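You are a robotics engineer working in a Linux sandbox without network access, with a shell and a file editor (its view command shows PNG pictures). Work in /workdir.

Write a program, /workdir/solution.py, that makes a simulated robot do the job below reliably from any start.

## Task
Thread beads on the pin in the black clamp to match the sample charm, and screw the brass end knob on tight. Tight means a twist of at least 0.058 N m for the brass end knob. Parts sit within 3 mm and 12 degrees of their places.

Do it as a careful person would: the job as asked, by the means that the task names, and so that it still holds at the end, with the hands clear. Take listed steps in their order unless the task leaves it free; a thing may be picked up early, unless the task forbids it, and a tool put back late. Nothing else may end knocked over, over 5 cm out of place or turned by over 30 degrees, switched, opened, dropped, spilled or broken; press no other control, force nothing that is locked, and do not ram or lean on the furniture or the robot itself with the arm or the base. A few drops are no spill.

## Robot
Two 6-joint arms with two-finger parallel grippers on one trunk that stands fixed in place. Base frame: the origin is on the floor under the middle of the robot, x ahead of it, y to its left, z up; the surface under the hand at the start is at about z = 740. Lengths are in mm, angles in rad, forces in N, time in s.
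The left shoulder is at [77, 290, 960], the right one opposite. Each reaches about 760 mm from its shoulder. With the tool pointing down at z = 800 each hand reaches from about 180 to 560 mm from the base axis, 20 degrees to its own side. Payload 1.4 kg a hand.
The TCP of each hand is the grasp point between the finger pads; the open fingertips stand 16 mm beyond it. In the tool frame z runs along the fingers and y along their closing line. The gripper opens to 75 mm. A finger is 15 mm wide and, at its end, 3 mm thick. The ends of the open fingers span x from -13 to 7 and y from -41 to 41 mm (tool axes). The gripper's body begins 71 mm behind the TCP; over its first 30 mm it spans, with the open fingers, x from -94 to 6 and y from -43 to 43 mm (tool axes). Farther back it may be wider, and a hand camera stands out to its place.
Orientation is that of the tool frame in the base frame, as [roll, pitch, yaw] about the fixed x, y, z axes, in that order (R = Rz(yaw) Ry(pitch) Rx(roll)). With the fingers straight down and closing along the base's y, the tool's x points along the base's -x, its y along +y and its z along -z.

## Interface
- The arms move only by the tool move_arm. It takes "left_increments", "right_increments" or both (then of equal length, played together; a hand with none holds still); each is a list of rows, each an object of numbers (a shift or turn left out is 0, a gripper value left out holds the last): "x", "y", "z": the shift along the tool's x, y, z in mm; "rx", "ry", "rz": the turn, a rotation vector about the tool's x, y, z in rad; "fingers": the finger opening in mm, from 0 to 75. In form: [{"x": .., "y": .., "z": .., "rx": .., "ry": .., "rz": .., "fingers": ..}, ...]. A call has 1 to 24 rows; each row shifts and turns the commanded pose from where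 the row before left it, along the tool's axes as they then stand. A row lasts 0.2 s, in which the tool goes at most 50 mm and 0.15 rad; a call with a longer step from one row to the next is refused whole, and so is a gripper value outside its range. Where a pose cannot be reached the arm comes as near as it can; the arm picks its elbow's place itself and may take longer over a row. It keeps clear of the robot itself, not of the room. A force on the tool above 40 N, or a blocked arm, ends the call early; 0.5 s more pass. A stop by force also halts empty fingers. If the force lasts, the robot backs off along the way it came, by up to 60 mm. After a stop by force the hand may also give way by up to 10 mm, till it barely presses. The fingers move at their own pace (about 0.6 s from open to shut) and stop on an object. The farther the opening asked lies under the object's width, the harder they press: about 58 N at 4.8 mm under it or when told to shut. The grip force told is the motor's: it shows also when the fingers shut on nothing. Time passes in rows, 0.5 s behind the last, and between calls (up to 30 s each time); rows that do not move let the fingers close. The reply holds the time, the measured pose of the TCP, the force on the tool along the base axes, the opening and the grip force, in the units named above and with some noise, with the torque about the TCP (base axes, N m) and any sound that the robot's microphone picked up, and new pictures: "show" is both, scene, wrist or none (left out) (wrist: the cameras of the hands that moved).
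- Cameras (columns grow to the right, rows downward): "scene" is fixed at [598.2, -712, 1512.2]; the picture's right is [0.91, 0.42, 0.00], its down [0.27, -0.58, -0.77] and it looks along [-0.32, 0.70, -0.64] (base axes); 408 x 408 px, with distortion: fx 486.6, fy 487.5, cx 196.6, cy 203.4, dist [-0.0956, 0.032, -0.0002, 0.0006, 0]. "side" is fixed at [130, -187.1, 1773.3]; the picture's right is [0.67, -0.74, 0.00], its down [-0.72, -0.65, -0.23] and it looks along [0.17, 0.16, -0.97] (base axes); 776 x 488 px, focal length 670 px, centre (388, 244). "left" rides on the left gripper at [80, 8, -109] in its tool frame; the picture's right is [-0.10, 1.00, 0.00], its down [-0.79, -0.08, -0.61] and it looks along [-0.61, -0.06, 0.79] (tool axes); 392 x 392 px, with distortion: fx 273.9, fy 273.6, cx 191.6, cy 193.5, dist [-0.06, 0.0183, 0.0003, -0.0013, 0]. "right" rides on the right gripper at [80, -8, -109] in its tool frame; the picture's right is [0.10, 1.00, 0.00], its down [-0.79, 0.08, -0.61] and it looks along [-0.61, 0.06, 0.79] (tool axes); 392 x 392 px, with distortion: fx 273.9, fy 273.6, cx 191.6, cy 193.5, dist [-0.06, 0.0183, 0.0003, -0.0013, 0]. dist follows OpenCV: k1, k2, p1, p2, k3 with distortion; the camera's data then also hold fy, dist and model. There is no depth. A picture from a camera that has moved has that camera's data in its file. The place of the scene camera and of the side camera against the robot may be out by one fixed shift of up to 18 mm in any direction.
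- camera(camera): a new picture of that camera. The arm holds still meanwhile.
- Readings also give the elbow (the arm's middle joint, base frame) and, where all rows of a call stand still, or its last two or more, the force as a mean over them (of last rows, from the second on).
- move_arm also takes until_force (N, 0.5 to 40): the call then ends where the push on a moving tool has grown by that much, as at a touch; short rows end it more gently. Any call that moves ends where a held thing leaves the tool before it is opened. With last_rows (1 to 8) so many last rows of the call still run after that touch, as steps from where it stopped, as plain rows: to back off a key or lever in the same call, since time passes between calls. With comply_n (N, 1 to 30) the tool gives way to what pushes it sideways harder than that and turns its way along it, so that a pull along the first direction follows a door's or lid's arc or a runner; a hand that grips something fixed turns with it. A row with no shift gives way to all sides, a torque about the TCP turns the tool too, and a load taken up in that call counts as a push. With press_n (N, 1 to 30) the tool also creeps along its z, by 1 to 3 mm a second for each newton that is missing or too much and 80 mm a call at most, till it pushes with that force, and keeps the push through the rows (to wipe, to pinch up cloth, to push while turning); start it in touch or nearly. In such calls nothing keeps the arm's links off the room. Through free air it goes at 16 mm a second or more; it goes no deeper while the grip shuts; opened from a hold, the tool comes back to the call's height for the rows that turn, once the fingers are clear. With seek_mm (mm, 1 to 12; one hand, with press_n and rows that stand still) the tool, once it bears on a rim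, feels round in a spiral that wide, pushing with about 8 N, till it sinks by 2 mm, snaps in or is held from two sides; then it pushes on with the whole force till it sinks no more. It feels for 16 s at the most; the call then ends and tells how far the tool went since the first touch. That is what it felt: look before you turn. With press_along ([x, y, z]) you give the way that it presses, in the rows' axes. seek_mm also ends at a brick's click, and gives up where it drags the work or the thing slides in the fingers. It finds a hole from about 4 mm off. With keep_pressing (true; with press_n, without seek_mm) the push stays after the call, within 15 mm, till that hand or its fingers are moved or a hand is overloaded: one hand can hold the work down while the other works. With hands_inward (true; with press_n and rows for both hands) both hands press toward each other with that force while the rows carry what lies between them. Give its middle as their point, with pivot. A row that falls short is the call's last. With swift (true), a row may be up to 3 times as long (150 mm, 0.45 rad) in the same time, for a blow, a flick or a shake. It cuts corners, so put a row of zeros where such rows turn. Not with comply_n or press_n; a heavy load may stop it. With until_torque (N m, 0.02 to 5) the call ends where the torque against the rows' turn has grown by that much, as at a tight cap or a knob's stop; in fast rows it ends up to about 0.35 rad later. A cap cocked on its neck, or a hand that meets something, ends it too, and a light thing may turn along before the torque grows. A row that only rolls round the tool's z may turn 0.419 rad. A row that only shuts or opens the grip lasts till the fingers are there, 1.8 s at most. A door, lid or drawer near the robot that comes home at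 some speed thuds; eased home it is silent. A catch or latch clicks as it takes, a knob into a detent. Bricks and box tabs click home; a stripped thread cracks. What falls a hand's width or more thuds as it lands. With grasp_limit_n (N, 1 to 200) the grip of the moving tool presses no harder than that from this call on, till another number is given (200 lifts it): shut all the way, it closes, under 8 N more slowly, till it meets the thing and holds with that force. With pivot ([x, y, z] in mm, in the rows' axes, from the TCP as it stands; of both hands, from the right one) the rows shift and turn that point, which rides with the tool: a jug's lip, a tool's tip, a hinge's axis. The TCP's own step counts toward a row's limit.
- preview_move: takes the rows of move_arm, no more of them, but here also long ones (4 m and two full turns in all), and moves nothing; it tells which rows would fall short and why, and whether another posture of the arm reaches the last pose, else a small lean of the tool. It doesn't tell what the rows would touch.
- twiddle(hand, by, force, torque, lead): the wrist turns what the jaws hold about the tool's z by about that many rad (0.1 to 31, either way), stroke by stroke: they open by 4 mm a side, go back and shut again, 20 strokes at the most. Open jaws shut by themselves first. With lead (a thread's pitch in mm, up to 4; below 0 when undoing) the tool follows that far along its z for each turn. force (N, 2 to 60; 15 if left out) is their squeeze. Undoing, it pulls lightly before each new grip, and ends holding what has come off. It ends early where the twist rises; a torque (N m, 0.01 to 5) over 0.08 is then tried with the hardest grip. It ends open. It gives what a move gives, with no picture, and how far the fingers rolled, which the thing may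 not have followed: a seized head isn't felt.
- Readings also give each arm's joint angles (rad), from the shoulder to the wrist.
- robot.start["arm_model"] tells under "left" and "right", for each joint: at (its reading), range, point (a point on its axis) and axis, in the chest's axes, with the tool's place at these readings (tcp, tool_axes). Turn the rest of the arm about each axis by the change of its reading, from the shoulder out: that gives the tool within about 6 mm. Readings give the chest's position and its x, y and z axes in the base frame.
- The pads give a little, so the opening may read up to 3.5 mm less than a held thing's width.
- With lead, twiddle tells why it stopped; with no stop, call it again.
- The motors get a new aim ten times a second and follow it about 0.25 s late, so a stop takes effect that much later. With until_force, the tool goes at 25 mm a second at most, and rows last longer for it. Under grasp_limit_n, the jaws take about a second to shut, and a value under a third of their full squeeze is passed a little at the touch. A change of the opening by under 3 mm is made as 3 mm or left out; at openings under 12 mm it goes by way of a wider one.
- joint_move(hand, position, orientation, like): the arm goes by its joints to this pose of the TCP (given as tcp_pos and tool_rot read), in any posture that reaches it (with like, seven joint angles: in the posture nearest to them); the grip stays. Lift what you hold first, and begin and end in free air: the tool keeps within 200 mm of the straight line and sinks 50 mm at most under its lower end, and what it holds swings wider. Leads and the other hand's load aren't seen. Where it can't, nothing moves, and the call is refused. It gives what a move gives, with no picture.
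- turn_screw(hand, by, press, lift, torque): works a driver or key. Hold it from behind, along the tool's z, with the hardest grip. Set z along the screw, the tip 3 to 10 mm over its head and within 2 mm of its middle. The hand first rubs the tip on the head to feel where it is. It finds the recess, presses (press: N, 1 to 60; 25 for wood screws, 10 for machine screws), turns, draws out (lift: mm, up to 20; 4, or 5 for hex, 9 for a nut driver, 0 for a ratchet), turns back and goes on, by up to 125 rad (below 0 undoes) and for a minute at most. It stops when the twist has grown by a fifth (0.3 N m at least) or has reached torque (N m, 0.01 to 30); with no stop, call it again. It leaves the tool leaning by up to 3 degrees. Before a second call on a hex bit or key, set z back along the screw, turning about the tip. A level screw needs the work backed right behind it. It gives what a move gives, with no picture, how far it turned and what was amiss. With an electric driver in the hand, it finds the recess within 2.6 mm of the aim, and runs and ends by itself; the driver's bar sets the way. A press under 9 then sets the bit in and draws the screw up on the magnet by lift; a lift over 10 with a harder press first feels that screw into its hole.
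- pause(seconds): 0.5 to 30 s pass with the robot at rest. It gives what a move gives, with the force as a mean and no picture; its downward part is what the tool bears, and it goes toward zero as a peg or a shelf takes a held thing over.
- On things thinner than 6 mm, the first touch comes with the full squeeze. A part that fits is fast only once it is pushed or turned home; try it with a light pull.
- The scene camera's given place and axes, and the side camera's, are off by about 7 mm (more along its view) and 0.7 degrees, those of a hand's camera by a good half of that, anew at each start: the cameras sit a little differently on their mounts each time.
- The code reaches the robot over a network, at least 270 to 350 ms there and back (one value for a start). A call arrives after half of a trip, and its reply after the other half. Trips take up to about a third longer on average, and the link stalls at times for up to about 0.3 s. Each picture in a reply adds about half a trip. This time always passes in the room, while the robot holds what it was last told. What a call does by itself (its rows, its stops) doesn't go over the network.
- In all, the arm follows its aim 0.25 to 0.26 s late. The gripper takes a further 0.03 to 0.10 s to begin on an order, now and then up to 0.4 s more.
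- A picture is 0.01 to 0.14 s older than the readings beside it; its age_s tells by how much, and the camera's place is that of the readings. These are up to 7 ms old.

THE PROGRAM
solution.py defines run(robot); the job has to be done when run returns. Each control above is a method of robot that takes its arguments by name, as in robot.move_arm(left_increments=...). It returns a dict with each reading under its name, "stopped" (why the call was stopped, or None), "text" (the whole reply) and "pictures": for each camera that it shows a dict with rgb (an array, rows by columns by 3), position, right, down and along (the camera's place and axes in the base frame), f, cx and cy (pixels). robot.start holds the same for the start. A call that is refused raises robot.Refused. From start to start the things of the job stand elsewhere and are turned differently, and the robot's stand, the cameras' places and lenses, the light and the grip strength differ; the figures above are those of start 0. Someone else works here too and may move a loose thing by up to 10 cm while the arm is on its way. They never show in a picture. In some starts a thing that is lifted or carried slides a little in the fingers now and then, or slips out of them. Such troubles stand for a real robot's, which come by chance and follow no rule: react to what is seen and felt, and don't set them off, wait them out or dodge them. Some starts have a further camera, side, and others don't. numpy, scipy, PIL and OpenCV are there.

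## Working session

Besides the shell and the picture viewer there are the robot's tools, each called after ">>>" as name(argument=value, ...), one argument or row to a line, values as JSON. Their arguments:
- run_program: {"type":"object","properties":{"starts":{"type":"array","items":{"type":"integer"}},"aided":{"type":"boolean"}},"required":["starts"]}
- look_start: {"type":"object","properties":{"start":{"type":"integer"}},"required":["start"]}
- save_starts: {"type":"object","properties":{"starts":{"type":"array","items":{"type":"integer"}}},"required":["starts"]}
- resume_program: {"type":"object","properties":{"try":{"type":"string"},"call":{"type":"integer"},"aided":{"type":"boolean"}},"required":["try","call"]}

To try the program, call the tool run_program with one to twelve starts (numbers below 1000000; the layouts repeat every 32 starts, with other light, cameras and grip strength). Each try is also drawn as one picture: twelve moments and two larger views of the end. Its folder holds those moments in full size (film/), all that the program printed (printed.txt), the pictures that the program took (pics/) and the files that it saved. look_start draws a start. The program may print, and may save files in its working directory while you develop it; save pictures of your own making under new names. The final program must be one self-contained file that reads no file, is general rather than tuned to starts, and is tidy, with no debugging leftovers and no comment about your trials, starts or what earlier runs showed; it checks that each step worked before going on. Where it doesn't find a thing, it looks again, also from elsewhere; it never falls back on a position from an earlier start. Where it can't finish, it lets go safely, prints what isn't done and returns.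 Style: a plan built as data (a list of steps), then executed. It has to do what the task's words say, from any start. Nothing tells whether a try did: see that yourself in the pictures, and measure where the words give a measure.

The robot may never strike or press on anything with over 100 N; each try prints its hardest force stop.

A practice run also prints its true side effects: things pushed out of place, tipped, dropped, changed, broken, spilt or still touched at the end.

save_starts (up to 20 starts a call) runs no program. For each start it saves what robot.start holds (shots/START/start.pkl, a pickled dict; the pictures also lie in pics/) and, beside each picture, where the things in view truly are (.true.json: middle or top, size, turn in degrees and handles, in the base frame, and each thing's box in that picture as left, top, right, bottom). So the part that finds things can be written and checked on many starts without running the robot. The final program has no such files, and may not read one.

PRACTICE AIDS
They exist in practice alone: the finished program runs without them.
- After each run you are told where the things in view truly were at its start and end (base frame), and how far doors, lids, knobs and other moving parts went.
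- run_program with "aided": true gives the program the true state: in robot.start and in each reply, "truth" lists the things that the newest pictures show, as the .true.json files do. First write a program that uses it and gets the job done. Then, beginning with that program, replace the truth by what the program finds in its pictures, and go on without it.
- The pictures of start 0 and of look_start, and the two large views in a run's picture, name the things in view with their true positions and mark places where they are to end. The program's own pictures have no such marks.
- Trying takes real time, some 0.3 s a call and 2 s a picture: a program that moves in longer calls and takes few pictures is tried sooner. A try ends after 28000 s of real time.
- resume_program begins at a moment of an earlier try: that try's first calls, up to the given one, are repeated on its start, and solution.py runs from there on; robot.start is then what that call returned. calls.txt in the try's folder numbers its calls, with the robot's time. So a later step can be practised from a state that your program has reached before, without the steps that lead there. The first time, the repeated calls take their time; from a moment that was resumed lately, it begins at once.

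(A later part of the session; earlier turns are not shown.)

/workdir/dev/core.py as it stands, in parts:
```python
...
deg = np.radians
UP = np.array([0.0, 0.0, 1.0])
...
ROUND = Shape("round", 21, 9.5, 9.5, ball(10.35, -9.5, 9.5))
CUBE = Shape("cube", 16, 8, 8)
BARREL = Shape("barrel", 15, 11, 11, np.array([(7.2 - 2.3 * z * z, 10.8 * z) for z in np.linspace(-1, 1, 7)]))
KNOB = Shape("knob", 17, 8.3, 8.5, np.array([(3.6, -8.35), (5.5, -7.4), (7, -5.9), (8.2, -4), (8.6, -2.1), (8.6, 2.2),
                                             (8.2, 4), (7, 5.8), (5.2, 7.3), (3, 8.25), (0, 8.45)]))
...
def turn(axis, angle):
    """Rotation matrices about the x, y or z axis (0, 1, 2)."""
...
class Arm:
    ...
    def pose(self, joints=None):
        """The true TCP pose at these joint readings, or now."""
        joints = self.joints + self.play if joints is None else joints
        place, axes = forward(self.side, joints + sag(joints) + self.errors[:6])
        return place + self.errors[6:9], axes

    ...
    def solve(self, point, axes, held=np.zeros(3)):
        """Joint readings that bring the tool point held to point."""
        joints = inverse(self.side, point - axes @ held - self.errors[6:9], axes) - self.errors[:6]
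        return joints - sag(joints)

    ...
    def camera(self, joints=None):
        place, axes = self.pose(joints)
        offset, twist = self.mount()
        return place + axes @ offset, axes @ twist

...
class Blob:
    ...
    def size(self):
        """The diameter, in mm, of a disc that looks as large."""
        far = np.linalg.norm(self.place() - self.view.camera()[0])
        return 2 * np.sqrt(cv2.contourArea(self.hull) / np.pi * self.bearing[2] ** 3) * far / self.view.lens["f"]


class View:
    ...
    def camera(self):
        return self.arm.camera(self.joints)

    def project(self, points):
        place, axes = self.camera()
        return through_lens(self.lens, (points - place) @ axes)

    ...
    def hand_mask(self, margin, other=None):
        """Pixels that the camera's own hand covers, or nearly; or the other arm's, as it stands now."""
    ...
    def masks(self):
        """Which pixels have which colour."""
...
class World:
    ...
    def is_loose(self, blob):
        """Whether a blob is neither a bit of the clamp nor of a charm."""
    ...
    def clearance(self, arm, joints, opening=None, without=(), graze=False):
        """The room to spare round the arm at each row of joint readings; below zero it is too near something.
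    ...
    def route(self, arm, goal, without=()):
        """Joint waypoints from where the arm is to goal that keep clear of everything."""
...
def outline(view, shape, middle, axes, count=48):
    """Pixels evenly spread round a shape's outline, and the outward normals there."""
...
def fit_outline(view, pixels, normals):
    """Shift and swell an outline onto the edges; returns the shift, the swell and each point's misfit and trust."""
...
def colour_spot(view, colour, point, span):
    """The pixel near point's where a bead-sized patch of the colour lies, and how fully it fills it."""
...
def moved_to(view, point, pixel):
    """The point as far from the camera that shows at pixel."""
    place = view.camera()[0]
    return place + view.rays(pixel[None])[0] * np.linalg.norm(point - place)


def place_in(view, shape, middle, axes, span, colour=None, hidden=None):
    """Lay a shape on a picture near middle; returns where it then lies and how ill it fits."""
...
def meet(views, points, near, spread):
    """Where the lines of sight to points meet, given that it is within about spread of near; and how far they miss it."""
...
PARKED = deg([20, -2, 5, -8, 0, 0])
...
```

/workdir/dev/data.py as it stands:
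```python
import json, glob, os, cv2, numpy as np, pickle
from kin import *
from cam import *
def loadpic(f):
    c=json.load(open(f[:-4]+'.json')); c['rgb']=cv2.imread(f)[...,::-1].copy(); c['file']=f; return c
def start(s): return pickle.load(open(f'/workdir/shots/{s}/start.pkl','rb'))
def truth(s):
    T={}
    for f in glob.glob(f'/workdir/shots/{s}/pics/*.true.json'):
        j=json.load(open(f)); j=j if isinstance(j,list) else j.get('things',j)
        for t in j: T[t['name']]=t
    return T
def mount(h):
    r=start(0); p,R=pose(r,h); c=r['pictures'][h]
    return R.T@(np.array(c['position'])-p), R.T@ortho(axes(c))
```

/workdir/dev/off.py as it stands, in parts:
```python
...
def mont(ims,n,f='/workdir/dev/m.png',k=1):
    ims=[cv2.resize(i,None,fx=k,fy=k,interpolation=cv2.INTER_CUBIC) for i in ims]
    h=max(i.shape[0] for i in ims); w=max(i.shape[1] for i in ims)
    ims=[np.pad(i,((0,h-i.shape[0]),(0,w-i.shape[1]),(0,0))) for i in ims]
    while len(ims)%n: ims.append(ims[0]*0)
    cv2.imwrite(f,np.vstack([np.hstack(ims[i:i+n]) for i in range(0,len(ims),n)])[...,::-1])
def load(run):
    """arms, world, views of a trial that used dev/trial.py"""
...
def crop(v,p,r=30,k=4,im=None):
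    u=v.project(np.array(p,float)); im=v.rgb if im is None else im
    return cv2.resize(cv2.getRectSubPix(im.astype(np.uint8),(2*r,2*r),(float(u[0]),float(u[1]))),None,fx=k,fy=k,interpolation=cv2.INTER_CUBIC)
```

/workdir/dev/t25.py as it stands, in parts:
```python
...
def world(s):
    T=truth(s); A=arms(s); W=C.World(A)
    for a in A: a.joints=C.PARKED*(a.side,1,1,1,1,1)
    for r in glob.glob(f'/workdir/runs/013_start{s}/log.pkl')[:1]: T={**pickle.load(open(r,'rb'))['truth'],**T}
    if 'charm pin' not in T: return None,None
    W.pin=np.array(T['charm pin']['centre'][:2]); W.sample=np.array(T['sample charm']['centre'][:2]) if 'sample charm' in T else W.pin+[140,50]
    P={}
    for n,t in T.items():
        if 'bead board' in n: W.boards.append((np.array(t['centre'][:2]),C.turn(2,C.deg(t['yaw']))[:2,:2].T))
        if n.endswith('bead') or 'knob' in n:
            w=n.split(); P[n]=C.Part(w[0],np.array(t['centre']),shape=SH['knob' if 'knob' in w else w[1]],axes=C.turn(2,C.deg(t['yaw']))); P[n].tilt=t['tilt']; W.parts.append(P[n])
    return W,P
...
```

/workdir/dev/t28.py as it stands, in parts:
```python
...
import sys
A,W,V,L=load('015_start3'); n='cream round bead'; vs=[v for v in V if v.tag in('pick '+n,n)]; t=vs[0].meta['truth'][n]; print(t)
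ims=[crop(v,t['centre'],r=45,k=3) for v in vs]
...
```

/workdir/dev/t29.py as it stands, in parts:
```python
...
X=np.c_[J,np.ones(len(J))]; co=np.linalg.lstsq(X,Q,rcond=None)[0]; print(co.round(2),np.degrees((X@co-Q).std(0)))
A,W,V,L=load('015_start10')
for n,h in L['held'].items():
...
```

```bash
cd /workdir/dev; cat > t34.py <<'E'
from off import *
from core import *
SH=dict(round=ROUND,barrel=BARREL,knob=KNOB,cube=CUBE)
for s in (3,10,20):
    A,W,V,L=load(f'015_start{s}')
    for n in ['red round bead','cream cube bead','teal barrel bead','yellow round bead','blue cube bead','cream round bead']:
        vs=[v for v in V if v.tag=='pick '+n][:3]; arm=vs[0].arm; t=vs[0].meta['truth'][n]; w=n.split(); col={'yellow':'gold'}.get(w[0],w[0]); shape=SH[w[1]]; axes=turn(2,deg(t['yaw'])); c=np.array(t['centre'])
        P=c
        for it in range(3):
            pts=[place_in(v,shape,moved_to(v,P,colour_spot(v,col,P,14)[0]),axes,5,col)[0] for v in vs]
            P,miss=meet(vs,pts,c,30)
        sw=[]
        for v,p in zip(vs,pts):
            px,nr=outline(v,shape,p,axes); _,swell,_,_=fit_outline(v,px,nr); R=np.linalg.norm(px-px.mean(0),axis=1).mean(); sw.append(-swell/R*np.linalg.norm(p-v.camera()[0]))
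        ins=[v for v in V if v.tag==n]; pi=[place_in(v,shape,moved_to(v,c,colour_spot(v,col,c,14)[0]),axes,5,col)[0] for v in ins]; Pi,mi=meet(ins,pi,c,30)
        print(s,n[:10],arm.name[0],'tri',P-c,'miss %.2f'%miss,'size',np.array(sw),'| inspect',ins[0].arm.name[0],Pi-c,'%.2f'%mi)
    for a in A: print('   ',np.degrees(a.errors[:6]),a.errors[6:9],np.degrees(a.errors[9:12]),a.errors[12:])
E
python t34.py
```

```text
3 red round  r tri [-1.23 -1.85  3.52] miss 0.33 size [7.08 7.53 6.5 ] | inspect r [ 0.92 -1.62  1.6 ] 0.26
3 cream cube r tri [ 5.11  2.11 -2.27] miss 0.76 size [ 0.39 -0.65 -1.73] | inspect r [-0.48 -1.05  1.68] 0.35
3 teal barre r tri [ 0.35 -1.46  1.48] miss 0.98 size [1.42 1.66 1.51] | inspect r [ 1.55 -2.54  1.25] 0.71
3 yellow rou r tri [ 0.69 -0.02  1.2 ] miss 0.16 size [ 2.16  0.76 -0.66] | inspect r [-0.25 -0.33  1.41] 0.28
3 blue cube  r tri [-0.5  -0.18  1.73] miss 0.29 size [1.45 0.82 1.08] | inspect r [-1.65  0.11  1.95] 0.61
3 cream roun r tri [0.3  0.29 0.1 ] miss 0.83 size [-4.77  0.31 -0.58] | inspect r [ 4.93  0.85 -5.33] 0.34
    [-0.28  0.34 -0.31 -1.3  -0.37 -0.2 ] [-2.31  1.54  4.44] [ 0.24  0.54 -0.02] [3.88 1.66 2.19]
    [ 0.36 -0.08 -0.18 -2.72 -1.04  0.15] [-9.27 -0.86  2.82] [ 0.15 -0.41 -0.29] [-1.16 -1.11 -1.25]
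10 red round  r tri [ 1.59  2.75 -5.4 ] miss 0.86 size [0.43 0.71 0.13] | inspect r [ 0.15  1.89 -4.38] 0.71
10 cream cube l tri [  7.53   1.24 -11.06] miss 0.18 size [-10.56 -10.19  -7.25] | inspect l [-0.47 -0.55 -5.19] 0.41
10 teal barre r tri [ 1.54  3.41 -3.96] miss 0.40 size [-7.89 -4.66 -7.1 ] | inspect r [-2.27  1.57 -0.76] 0.04
10 yellow rou l tri [-2.1   8.48  4.39] miss 0.23 size [7.44 7.92 7.45] | inspect l [-0.27  1.77 -0.11] 0.24
10 blue cube  l tri [-2.93  0.1  -2.92] miss 1.86 size [2.01 3.86 3.04] | inspect l [-1.89  1.41 -1.94] 1.34
10 cream roun l tri [-0.28 -4.58 -5.91] miss 0.08 size [ 1.4   0.9  -0.62] | inspect l [-2.91  1.78 -0.58] 0.45
    [-0.41  0.41 -0.18 -0.98 -0.42 -0.46] [-1.69  3.47  2.46] [ 0.13 -0.06  0.19] [ 3.2  -3.92 -0.73]
    [ 0.46  0.4  -0.21  1.64 -1.52  1.39] [6.97 3.57 0.19] [ 0.43  0.44 -0.12] [ 2.42 -0.61 -4.73]
20 red round  r tri [ 11.33  11.7  -15.04] miss 0.73 size [-3.36 -4.27 -2.73] | inspect r [-1.38  3.48 -2.5 ] 1.29
20 cream cube l tri [-1.74  0.62 -2.32] miss 1.30 size [0.92 2.46 2.75] | inspect l [-1.14  1.6  -0.62] 0.33
20 teal barre l tri [-4.39  1.96  1.58] miss 0.57 size [-0.58  0.3   0.14] | inspect l [-1.8   0.29 -1.32] 1.00
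20 yellow rou l tri [-0.68  2.45 -0.54] miss 0.51 size [-0.14 -1.32 -2.15] | inspect l [-1.61  2.71  1.17] 0.47
20 blue cube  l tri [-8.72 -0.06  1.52] miss 0.34 size [4.65 4.32 5.11] | inspect l [-3.07  0.62  0.  ] 1.28
20 cream roun r tri [ 20.76  14.76 -19.93] miss 1.00 size [0.7  2.01 6.11] | inspect r [-1.27  3.19 -3.11] 1.16
    [-0.37 -0.21 -0.03 -0.56 -0.85  2.46] [-0.16  8.06 -0.69] [0.2  0.31 0.07] [-2.59 -0.12 12.59]
    [ 0.41  0.06 -0.06  1.65  0.4   2.61] [ 8.77 -1.9  -1.68] [ 0.29  0.06 -0.09] [ 2.95 -2.41 -0.11]
```

```bash
cd /workdir/dev; cat > t35.py <<'E'
from off import *
from core import *
ims=[]
for s,n in ((20,'red round bead'),(20,'cream round bead'),(20,'yellow round bead'),(10,'yellow round bead')):
    A,W,V,L=load(f'015_start{s}'); print(s,n)
    for v in [v for v in V if v.tag in(n,'pick '+n)][1:]:
        t=v.meta['truth'][n]; c=np.array(t['centre']); col={'yellow':'gold'}.get(n.split()[0],n.split()[0])
        p,f=place_in(v,ROUND,moved_to(v,c,colour_spot(v,col,c,14)[0]),np.eye(3),5,col); px,nr=outline(v,ROUND,p,np.eye(3)); _,sw,_,_=fit_outline(v,px,nr); R=np.linalg.norm(px-px.mean(0),axis=1).mean()
        d=np.linalg.norm(c-v.camera()[0])
        print('  ',v.tag[:4],'f %.0f'%v.lens['f'],np.degrees(v.joints).round(1),'dist %.0f by size %.0f'%(d,d*R/(R+sw)),'off',(p-c)@v.camera()[1],'age',v.lens.get('age_s'))
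        im=v.rgb.astype(np.uint8).copy(); cs=cv2.findContours(v.hand_mask(0).astype(np.uint8),cv2.RETR_LIST,cv2.CHAIN_APPROX_NONE)[0]; cv2.drawContours(im,cs,-1,(0,255,0),1); ims.append(crop(v,c,r=60,k=2,im=im))
mont(ims,6)
E
python t35.py
```

```text
20 red round bead
   red  f 274 [ 31.2  66.8 -53.6 -30.8  -0.8  -3.5] dist 207 by size 215 off [2.95 0.15 0.05] age 0.034
   red  f 274 [ 29.2  69.2 -54.8 -36.5  13.7  33.6] dist 173 by size 180 off [ 3.02 -0.22 -0.18] age 0.034
   pick f 274 [ 30.8  61.  -30.9 -59.3  -0.9  -4. ] dist 157 by size 163 off [ 4.39 -0.64 -0.2 ] age 0.031
   pick f 274 [ 31.   61.3 -29.7 -62.1  -0.8  -4. ] dist 150 by size 155 off [ 5.09 -2.43 -0.44] age 0.029
   pick f 274 [ 31.   61.6 -27.9 -64.7  -0.9  -4. ] dist 146 by size 150 off [ 5.01 -3.53 -0.39] age 0.041
   pick f 274 [ 30.9  60.1 -30.1 -59.4  -0.7  -4.1] dist 145 by size 147 off [ 2.33 -0.37 -0.03] age 0.037
20 cream round bead
   crea f 274 [ 20.   66.1 -55.9 -30.2  -0.7  -3.1] dist 214 by size 214 off [ 3.86 -1.81 -0.55] age 0.02
   crea f 274 [ 17.2  65.9 -47.1 -38.1  13.9  34.5] dist 183 by size 181 off [1.94 0.03 0.04] age 0.033
   pick f 274 [ 20.   61.  -30.5 -59.6  -0.7  -3.2] dist 158 by size 154 off [ 4.34 -1.5  -0.27] age 0.025
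   pick f 274 [ 20.   61.3 -29.1 -62.4  -0.5  -3.1] dist 152 by size 152 off [ 4.89 -4.34 -0.59] age 0.037
   pick f 274 [ 20.   61.5 -27.1 -65.2  -0.7  -3.2] dist 147 by size 149 off [ 5.   -4.62 -0.39] age 0.018
   pick f 274 [ 20.   59.2 -27.8 -61.1  -0.4  -3.2] dist 145 by size 146 off [ 3.36 -1.86 -0.08] age 0.038
20 yellow round bead
   yell f 274 [-24.6   4.5  51.8 -60.6   0.9  -0.7] dist 171 by size 170 off [ 1.88 -2.16 -0.53] age 0.038
   yell f 274 [-17.7   1.9  54.6 -59.1   4.6  42.3] dist 172 by size 171 off [2.89 0.17 0.15] age 0.031
   pick f 274 [-23.2  -0.6  62.2 -66.4 -13.5 -67.9] dist 158 by size 157 off [-1.38 -2.02 -0.34] age 0.027
   pick f 274 [-22.9   4.4  64.1 -73.5 -13.6 -68. ] dist 145 by size 142 off [-0.56 -2.09 -0.17] age 0.032
   pick f 274 [-23.    8.3  64.6 -78.1 -13.8 -68.2] dist 135 by size 132 off [-0.68 -1.82 -0.04] age 0.013
   pick f 274 [-23.   -1.6  61.6 -66.  -13.8 -68.3] dist 134 by size 132 off [-1.27 -2.14 -0.06] age 0.045
10 yellow round bead
   yell f 274 [-21.8  15.9  41.9 -62.2   0.4   1. ] dist 170 by size 171 off [ 1.5  -1.18 -0.34] age 0.025
   yell f 274 [-15.   13.8  45.2 -61.5   3.7  43.8] dist 170 by size 172 off [1.69 0.36 0.08] age 0.036
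   pick f 274 [-16.2   3.5  60.2 -76.9 -18.4 -50.1] dist 168 by size 169 off [ 0.87 -2.45 -0.58] age 0.04
   pick f 274 [-16.    8.8  61.7 -83.8 -18.4 -50.6] dist 156 by size 156 off [ 0.95 -1.35 -0.2 ] age 0.047
   pick f 274 [-16.2  12.3  61.7 -87.9 -18.4 -50.5] dist 147 by size 146 off [ 0.31 -0.95 -0.07] age 0.025
   pick f 274 [-16.9   3.1  59.1 -77.1 -18.2 -50.2] dist 145 by size 146 off [-0.09 -1.73 -0.1 ] age 0.032
```

View /workdir/dev/m.png

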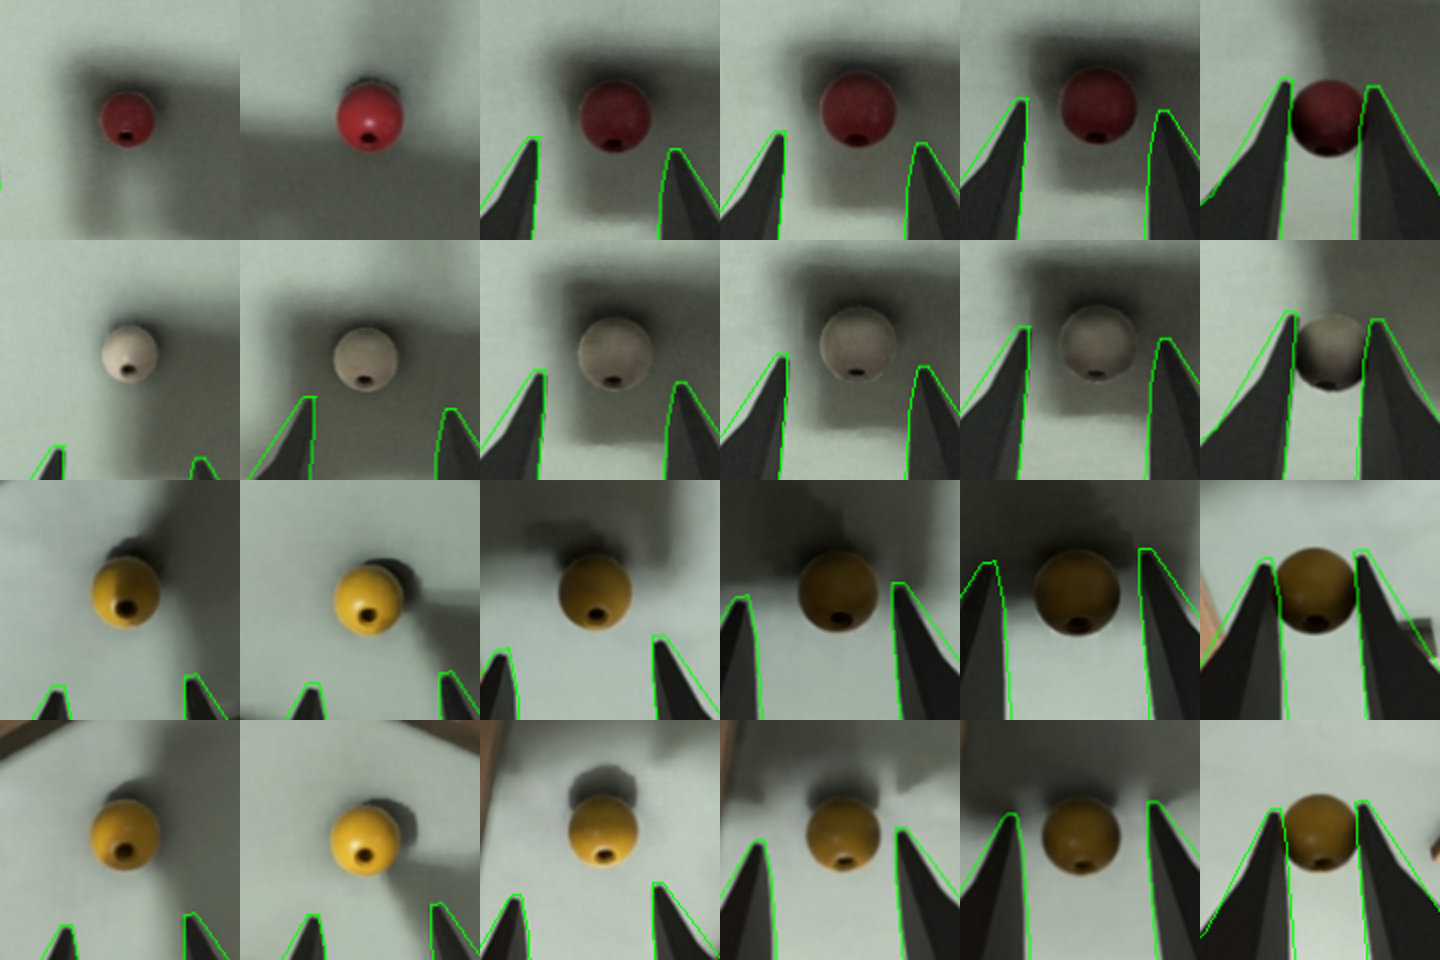

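```bash
cd /workdir/dev; cat > t36.py <<'E'
from off import *
from core import *
from collections import defaultdict
SH=dict(round=ROUND,barrel=BARREL,knob=KNOB,cube=CUBE); E=defaultdict(list)
def sized(v,shape,p,axes):
    for _ in range(3):
        px,nr=outline(v,shape,p,axes); sh,sw,_,_=fit_outline(v,px,nr); R=np.linalg.norm(px-px.mean(0),axis=1).mean()
        p=moved_to(v,p,v.project(p)+sh); p=v.camera()[0]+(p-v.camera()[0])*R/(R+sw)
    return p
for run in ['015_start3','015_start10','015_start20','014_start12']+[f'013_start{s}' for s in (0,5,11,15,16,19,23,25,26,31)]:
    A,W,V,L=load(run); off=np.r_[W.pin-L['truth']['charm pin']['centre'][:2],0]*0.5
    for v in V:
        n=v.tag.replace('pick ',''); t=v.meta['truth'].get(n)
        if not t or t['tilt']>8 or not(n.endswith('bead') or 'knob' in n): continue
        w=n.split(); k='knob' if 'knob' in w else w[1]; col={'brass':'gold','yellow':'gold'}.get(w[0],w[0]); c=t['centre']+off; axes=turn(2,deg(t['yaw']))
        u,fill=colour_spot(v,col,c,14)
        if fill<.1: continue
        p,f=place_in(v,SH[k],moved_to(v,c,u),axes,5,col); p=sized(v,SH[k],p,axes); cam=v.camera()[0]
        E[n,'held' if c[2]>770 else 'pick' if 'pick' in v.tag else 'look'].append(np.linalg.norm(p-cam)-np.linalg.norm(c-cam))
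for k in sorted(E): print(k,len(E[k]),np.percentile(E[k],[0,16,50,84,100]).round(1))
E
python t36.py
```

```text
('blue barrel bead', 'look') 30 [-8.3 -7.3 -3.2 -0.   2.8]
('blue cube bead', 'held') 3 [-1.3  0.5  4.3  7.2  8.6]
('blue cube bead', 'look') 39 [-5.5  0.7  4.1  7.2 17.1]
('blue cube bead', 'pick') 9 [-2.8 -2.  -0.9  1.5  3.3]
('brass end knob', 'held') 1 [-0.5 -0.5 -0.5 -0.5 -0.5]
('brass end knob', 'look') 29 [-1.2  1.3  4.5  7.5 14.9]
('brass end knob', 'pick') 7 [-9.8 -5.6 -0.1  1.5  2.4]
('cream cube bead', 'held') 2 [2.3 2.6 3.2 3.8 4. ]
('cream cube bead', 'look') 37 [-4.5 -2.7 -1.7  1.2  9. ]
('cream cube bead', 'pick') 9 [-4.8 -3.5 -1.3  0.8  1. ]
('cream round bead', 'held') 2 [-0.2  0.   0.5  1.   1.2]
('cream round bead', 'look') 37 [-9.1 -6.5 -3.3  0.9 23.5]
('cream round bead', 'pick') 9 [-5.3 -4.3 -2.   0.   2.4]
('red cube bead', 'look') 30 [-1.   1.7  3.4  5.9  7.3]
('red round bead', 'held') 4 [1.9 2.1 2.8 4.4 5.4]
('red round bead', 'look') 32 [-0.7  2.7  6.4  9.6 13.9]
('red round bead', 'pick') 12 [3.6 4.6 5.6 6.3 7.4]
('teal barrel bead', 'held') 3 [-4.9 -4.2 -2.8 -0.7  0.3]
('teal barrel bead', 'look') 36 [-9.9 -3.2 -0.2  3.1  6.4]
('teal barrel bead', 'pick') 9 [-5.9 -4.9 -3.   0.6  0.9]
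('teal round bead', 'look') 30 [-3.1  1.2  3.7  6.   7.5]
('yellow round bead', 'held') 3 [-1.1 -0.6  0.5  1.   1.2]
('yellow round bead', 'look') 33 [-4.6 -2.2  0.6  6.6 21. ]
('yellow round bead', 'pick') 9 [-3.1 -2.  -0.1  1.1  2. ]
```

```bash
cd /workdir/dev; cat > t37.py <<'E'
from off import *
from core import *
A,W,V,L=load('014_start12'); l,r=A
l.joints=[v for v in V if v.arm is l][-1].joints; j=[v for v in V if v.arm is r][-1].joints; p,R=r.pose(j); r.joints=r.solve(p+25*UP,R); r.opening=41
print(np.degrees(l.joints),l.pose()[0],np.degrees(r.joints),r.pose()[0])
goal=PARKED*(1,1,1,1,1,1); print(l.pose(goal)[0]); path=np.linspace(l.joints,goal,8)
print(W.clearance(l,path),l.pose(path)[0])
try: print(np.degrees(W.route(l,goal)))
except Trouble as e: print(e)
E
python t37.py
```

```text
[-20.82  -8.76  35.45 -75.99 -23.14 -18.32] [392.73 117.53 978.99] [ 38.8   43.14 -35.8  -31.74  -7.18 -10.86] [460.46  17.12 950.03]
[ 287.35  377.54 1027.35]
[  3.18   6.85  19.16  70.26 115.   159.78 159.68 134.97] [[ 392.73  117.53  978.99]
 [ 399.36  161.95  977.36]
 [ 397.6   206.22  978.33]
 [ 387.88  248.78  982.12]
 [ 370.94  288.25  988.85]
 [ 347.75  323.43  998.62]
 [ 319.46  353.41 1011.46]
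 [ 287.35  377.54 1027.35]]
the left arm has no clear way
```

```bash
cd /workdir/dev; cat > t38.py <<'E'
from off import *
from core import *
import sys
run,n=sys.argv[1:3]
A,W,V,L=load(run); c=np.array([v.meta['truth'][n]['centre'] for v in V if n in v.meta['truth']][0]); ims=[]; col={'brass':'gold','yellow':'gold'}.get(n.split()[0],n.split()[0])
for v in V:
    u=v.project(c)
    if v.tag=='survey' and (u>8).all() and (u<384).all():
        b=[b for b in v.blobs if np.linalg.norm(b.pixel-u)<14]; print([(x.colour,round(x.size()),W.is_loose(x)) for x in b],end=' ')
        m=v.rgb.copy()*0.3; m[v.masks[col]]=(255,255,0); m[v.masks['board']]=(160,60,0); m[v.masks['table']]=(0,90,0)
        ims.append(np.vstack([crop(v,c,r=24,k=3),crop(v,c,r=24,k=3,im=m)]))
mont(ims,12)
E
python t38.py 015_start10 'brass end knob'; cp m.png m1.png; echo; python t38.py 013_start23 'cream cube bead'; python -c "
import cv2,numpy as np
a,b=cv2.imread('m1.png'),cv2.imread('m.png'); cv2.imwrite('m.png',np.vstack([a,b]))"
```

```text
[] [] [] [('gold', 11, np.True_)] [] [] [] [] [] [] [] [] [] [('gold', 13, np.True_)] [] [] 
[] [] [] [] [] [] [] [] [] [] [] [('cream', 18, np.True_)] [] 
```

View /workdir/dev/m.png

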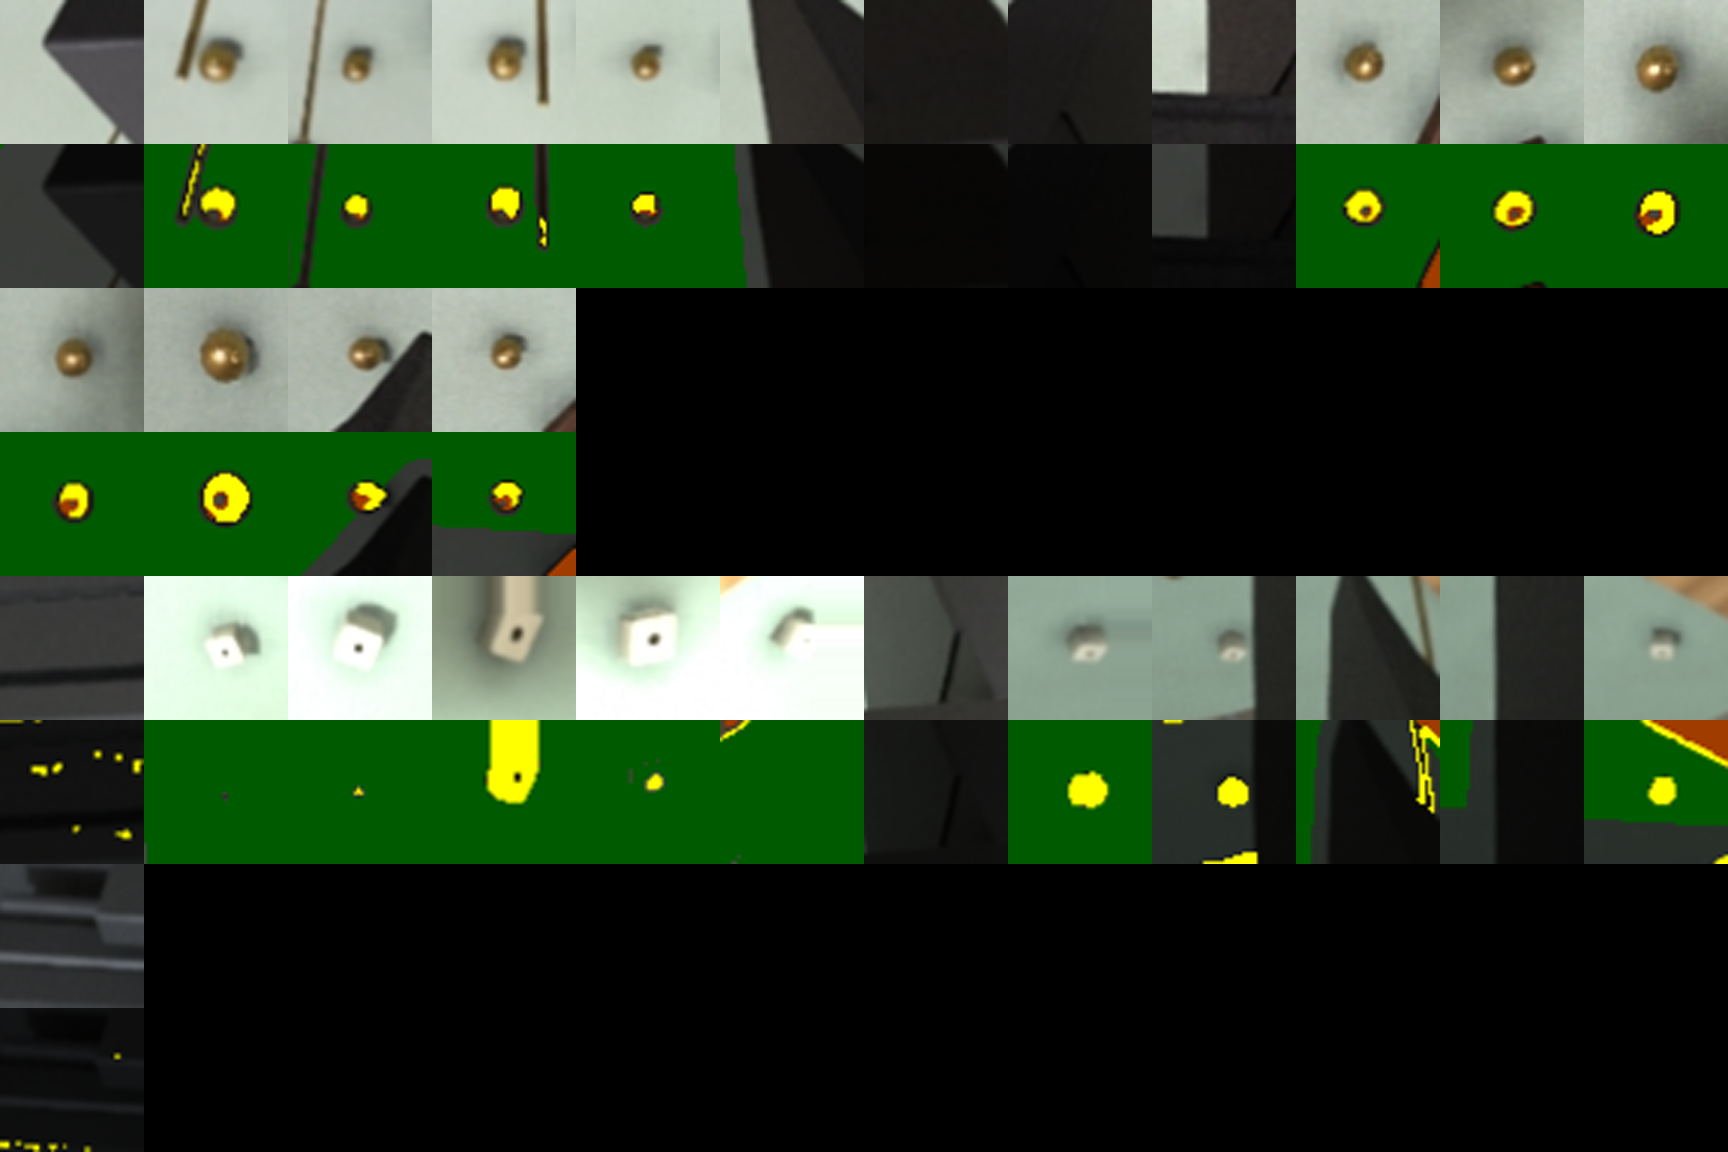

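```bash
cd /workdir; ls; wc -l src/*.py dev/*.py | tail -70; cat src/a_head.py src/b_geom.py
```

```text
dev
pics
runs
shots
solution.py
src
start0
    24 src/a_head.py
   150 src/b_geom.py
   181 src/c_arm.py
   263 src/d_view.py
   244 src/e_world.py
   251 src/f_fit.py
   107 src/g_plan.py
   198 src/k_job.py
    62 dev/arm.py
     3 dev/build.py
    62 dev/cal1.py
    47 dev/cal2.py
     9 dev/cam.py
  1418 dev/core.py
    19 dev/crops.py
    15 dev/data.py
    38 dev/kin.py
    30 dev/kin0.py
    32 dev/mock.py
     1 dev/mock2.py
    14 dev/mont.py
    11 dev/mp.py
    41 dev/off.py
    13 dev/summ.py
    24 dev/t1.py
    17 dev/t10.py
    13 dev/t11.py
     8 dev/t12.py
    13 dev/t13.py
     7 dev/t14.py
    15 dev/t15.py
    19 dev/t16.py
     7 dev/t17.py
    24 dev/t18.py
    15 dev/t19.py
    12 dev/t2.py
    13 dev/t20.py
    21 dev/t21.py
    16 dev/t22.py
    18 dev/t23.py
    44 dev/t24.py
    25 dev/t25.py
     8 dev/t26.py
    11 dev/t27.py
     7 dev/t28.py
    13 dev/t29.py
     9 dev/t3.py
     8 dev/t30.py
    11 dev/t31.py
    43 dev/t32.py
     7 dev/t33.py
    17 dev/t34.py
    12 dev/t35.py
    20 dev/t36.py
     9 dev/t37.py
    12 dev/t38.py
    21 dev/t4.py
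     7 dev/t5.py
    18 dev/t6.py
    16 dev/t7.py
    19 dev/t8.py
    19 dev/t9.py
    23 dev/trial.py
  3854 total
"""Thread beads on the clamped pin to match the sample charm and screw the end knob on tight.

Lengths are in mm, angles in rad, forces in N. Poses are true poses in the base frame:
each arm's readings are corrected by errors that it learns from its own camera.
"""
import itertools
from dataclasses import dataclass, field
from functools import cached_property, lru_cache

import cv2
import numpy as np
from scipy.ndimage import map_coordinates
from scipy.optimize import least_squares
from scipy.spatial import ConvexHull
from scipy.spatial.transform import Rotation

deg = np.radians
UP = np.array([0.0, 0.0, 1.0])


class Trouble(Exception):
    """A step could not be done, or its check failed."""


# ---------------------------------------------------------------- the things of the job

TABLE = 740.0
BOARD = TABLE + 8           # top of a bead board
COLLAR = TABLE + 43         # where the first bead rests on the pin
PIN_TIP = TABLE + 160
SAMPLE_TOP = TABLE + 171
HOLE = 2.25                 # radius of a bead's hole
WORK_AREA = np.array([[130.0, -420.0], [740.0, 420.0]])


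def ball(radius, low, high):
    heights = radius * np.sin(np.linspace(np.arcsin(low / radius), np.arcsin(high / radius), 13))
    return np.column_stack([np.sqrt(radius ** 2 - heights ** 2), heights])


@dataclass(frozen=True, eq=False)
class Shape:
    name: str
    width: float
    below: float                # from the middle down to the foot
    above: float
    profile: np.ndarray = None  # radius and height of a turned shape; None for the cube

    def reach(self, cosines):
        """How far a turned shape reaches from its middle in directions with these cosines to its axis."""
        known = np.sin(deg(np.arange(-90, 91, 2)))
        return np.interp(cosines, known, (np.column_stack([np.sqrt(1 - known ** 2), known]) @ self.profile.T).max(1))

    @cached_property
    def corners(self):
        """Points whose hull is the upright shape."""
        if self.profile is None:
            signs = np.array(list(itertools.product((-1, 1), repeat=3)))
            return np.vstack([signs * (self.below - 1 + 0.9 * np.eye(3)[k]) for k in range(3)])
        return np.array([(r * np.cos(a), r * np.sin(a), z)
                         for r, z in self.profile for a in deg(np.arange(0, 360, 12))])


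ROUND = Shape("round", 21, 9.5, 9.5, ball(10.35, -9.5, 9.5))
CUBE = Shape("cube", 16, 8, 8)
BARREL = Shape("barrel", 15, 11, 11, np.array([(7.2 - 2.3 * z * z, 10.8 * z) for z in np.linspace(-1, 1, 7)]))
KNOB = Shape("knob", 17, 8.3, 8.5, np.array([(3.6, -8.35), (5.5, -7.4), (7, -5.9), (8.2, -4), (8.6, -2.1), (8.6, 2.2),
                                             (8.2, 4), (7, 5.8), (5.2, 7.3), (3, 8.25), (0, 8.45)]))
BEAD_SHAPES = (ROUND, CUBE, BARREL)


# ---------------------------------------------------------------- the arms' geometry

SIDES = {"left": 1.0, "right": -1.0}
LINKS = (((0, 0, 0), 2), ((20, 0, 0), 1), ((0, 0, 264), 1), ((245, 0, 60), 1),
         ((0, 0, -74), 0), ((0, 0, 0), 2))     # offset to each joint, and its axis
WRIST_TO_TCP = np.array([44.0, 0.0, 166.3])
FINGERS_DOWN = np.diag([-1.0, 1.0, -1.0])
LOWEST = np.array([-2.583, -1.536, -1.03, -3.107, -1.536, -2.059])
HIGHEST = np.array([2.583, 2.059, 1.483, -0.035, 1.536, 2.059])
BEAM_FRONT, BEAM_TOP = 160.0, 852.0             # the platform that carries the arms


def unit(vectors):
    return vectors / np.linalg.norm(vectors, axis=-1, keepdims=True)


def wrap(angle, period=2 * np.pi):
    return (angle + period / 2) % period - period / 2


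def turn(axis, angle):
    """Rotation matrices about the x, y or z axis (0, 1, 2)."""
    matrix = np.zeros(np.shape(angle) + (3, 3))
    i, j = (axis + 1) % 3, (axis + 2) % 3
    matrix[..., axis, axis] = 1
    matrix[..., i, i] = matrix[..., j, j] = np.cos(angle)
    matrix[..., j, i] = np.sin(angle)
    matrix[..., i, j] = -np.sin(angle)
    return matrix


def aim(yaw, pitch):
    """Tool axes with a level closing line, the fingers leaning by pitch toward yaw."""
    return turn(2, yaw) @ turn(1, -np.asarray(pitch)) @ FINGERS_DOWN


def shoulder(side):
    return np.array([60.0, 300.0 * side, 960.0])


def chain(side, joints):
    """The places of the six joints, and the TCP's place and axes."""
    place, axes, places = shoulder(side), np.eye(3), []
    for (offset, axis), angle in zip(LINKS, np.moveaxis(joints, -1, 0)):
        place = place + axes @ np.array(offset, float)
        axes = axes @ turn(axis, angle)
        places.append(place)
    axes = axes @ FINGERS_DOWN
    return places, place + axes @ WRIST_TO_TCP, axes


def forward(side, joints):
    return chain(side, joints)[1:]


def inverse(side, place, axes):
    """Joint angles for TCP poses; NaN where a pose is too far."""
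    wrist = place - axes @ WRIST_TO_TCP - shoulder(side)
    swing = np.arctan2(wrist[..., 1], wrist[..., 0])
    rest = turn(2, -swing) @ axes @ FINGERS_DOWN
    nod = np.arctan2(rest[..., 0, 2], rest[..., 2, 2])
    out = np.hypot(wrist[..., 0], wrist[..., 1]) - 20 + 74 * np.sin(nod)
    up = wrist[..., 2] + 74 * np.cos(nod)
    upper, lower = 264.0, np.hypot(245, 60)
    cosine = (out ** 2 + up ** 2 - upper ** 2 - lower ** 2) / (2 * upper * lower)
    bend = np.arccos(np.where(np.abs(cosine) <= 1, cosine, np.nan))
    lean = np.arctan2(out, up) - np.arctan2(lower * np.sin(bend), upper + lower * np.cos(bend))
    elbow = bend - np.arctan2(245, 60)
    return np.stack([swing, lean, elbow, nod - lean - elbow,
                     -np.arcsin(np.clip(rest[..., 1, 2], -1, 1)),
                     np.arctan2(rest[..., 1, 0], rest[..., 1, 1])], -1)


def sag(joints):
    """How much farther than their motors the arm's weight turns the links."""
    lean, elbow, nod, tilt = np.moveaxis(joints[..., 1:5], -1, 0)
    out = 0.264 * np.sin(lean) + 0.252 * np.cos(lean + elbow - 0.24) - 0.37
    none = np.zeros_like(out)
    return deg(np.stack([none, 1.82 * out, none + 0.3, -0.86 * np.sin(lean + elbow + nod), -0.57 * np.sin(tilt), none], -1))


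def joint_room(joints):
    """The least angle left to a joint's limit; below zero where out of reach."""
    return np.nan_to_num(np.minimum(joints - LOWEST, HIGHEST - joints).min(-1), nan=-1.0)


def box(xs, ys, zs):
    return np.array(list(itertools.product(xs, ys, zs)), float)


@lru_cache(None)
def hand_pieces(opening):
    """The hand as convex pieces, each given by its corners in tool axes; the fingers first."""
    tip = [(7, 3, 16), (-6, 3, 16), (7, 14, -30), (-55, 20, -30)]
    root = [(7, 14, -30), (-55, 20, -30), (7, 33, -60), (-96, 33, -50), (7, 33, -71), (-96, 33, -71)]
    fingers = [np.array([(x, side * (opening / 2 + y), z) for x, thick, z in piece for y in (0, thick)])
               for piece in (tip, root) for side in (-1, 1)]
    return fingers + [box((-94, 7), (-45, 45), (-101, -58)),       # rails
                      box((-96, -10), (-34, 34), (-150, -101)),    # motor
                      box((-120, 10), (-60, 60), (-215, -150)),    # wrist
                      box((-10, 102), (-22, 22), (-140, -102))]    # camera on its stick
```

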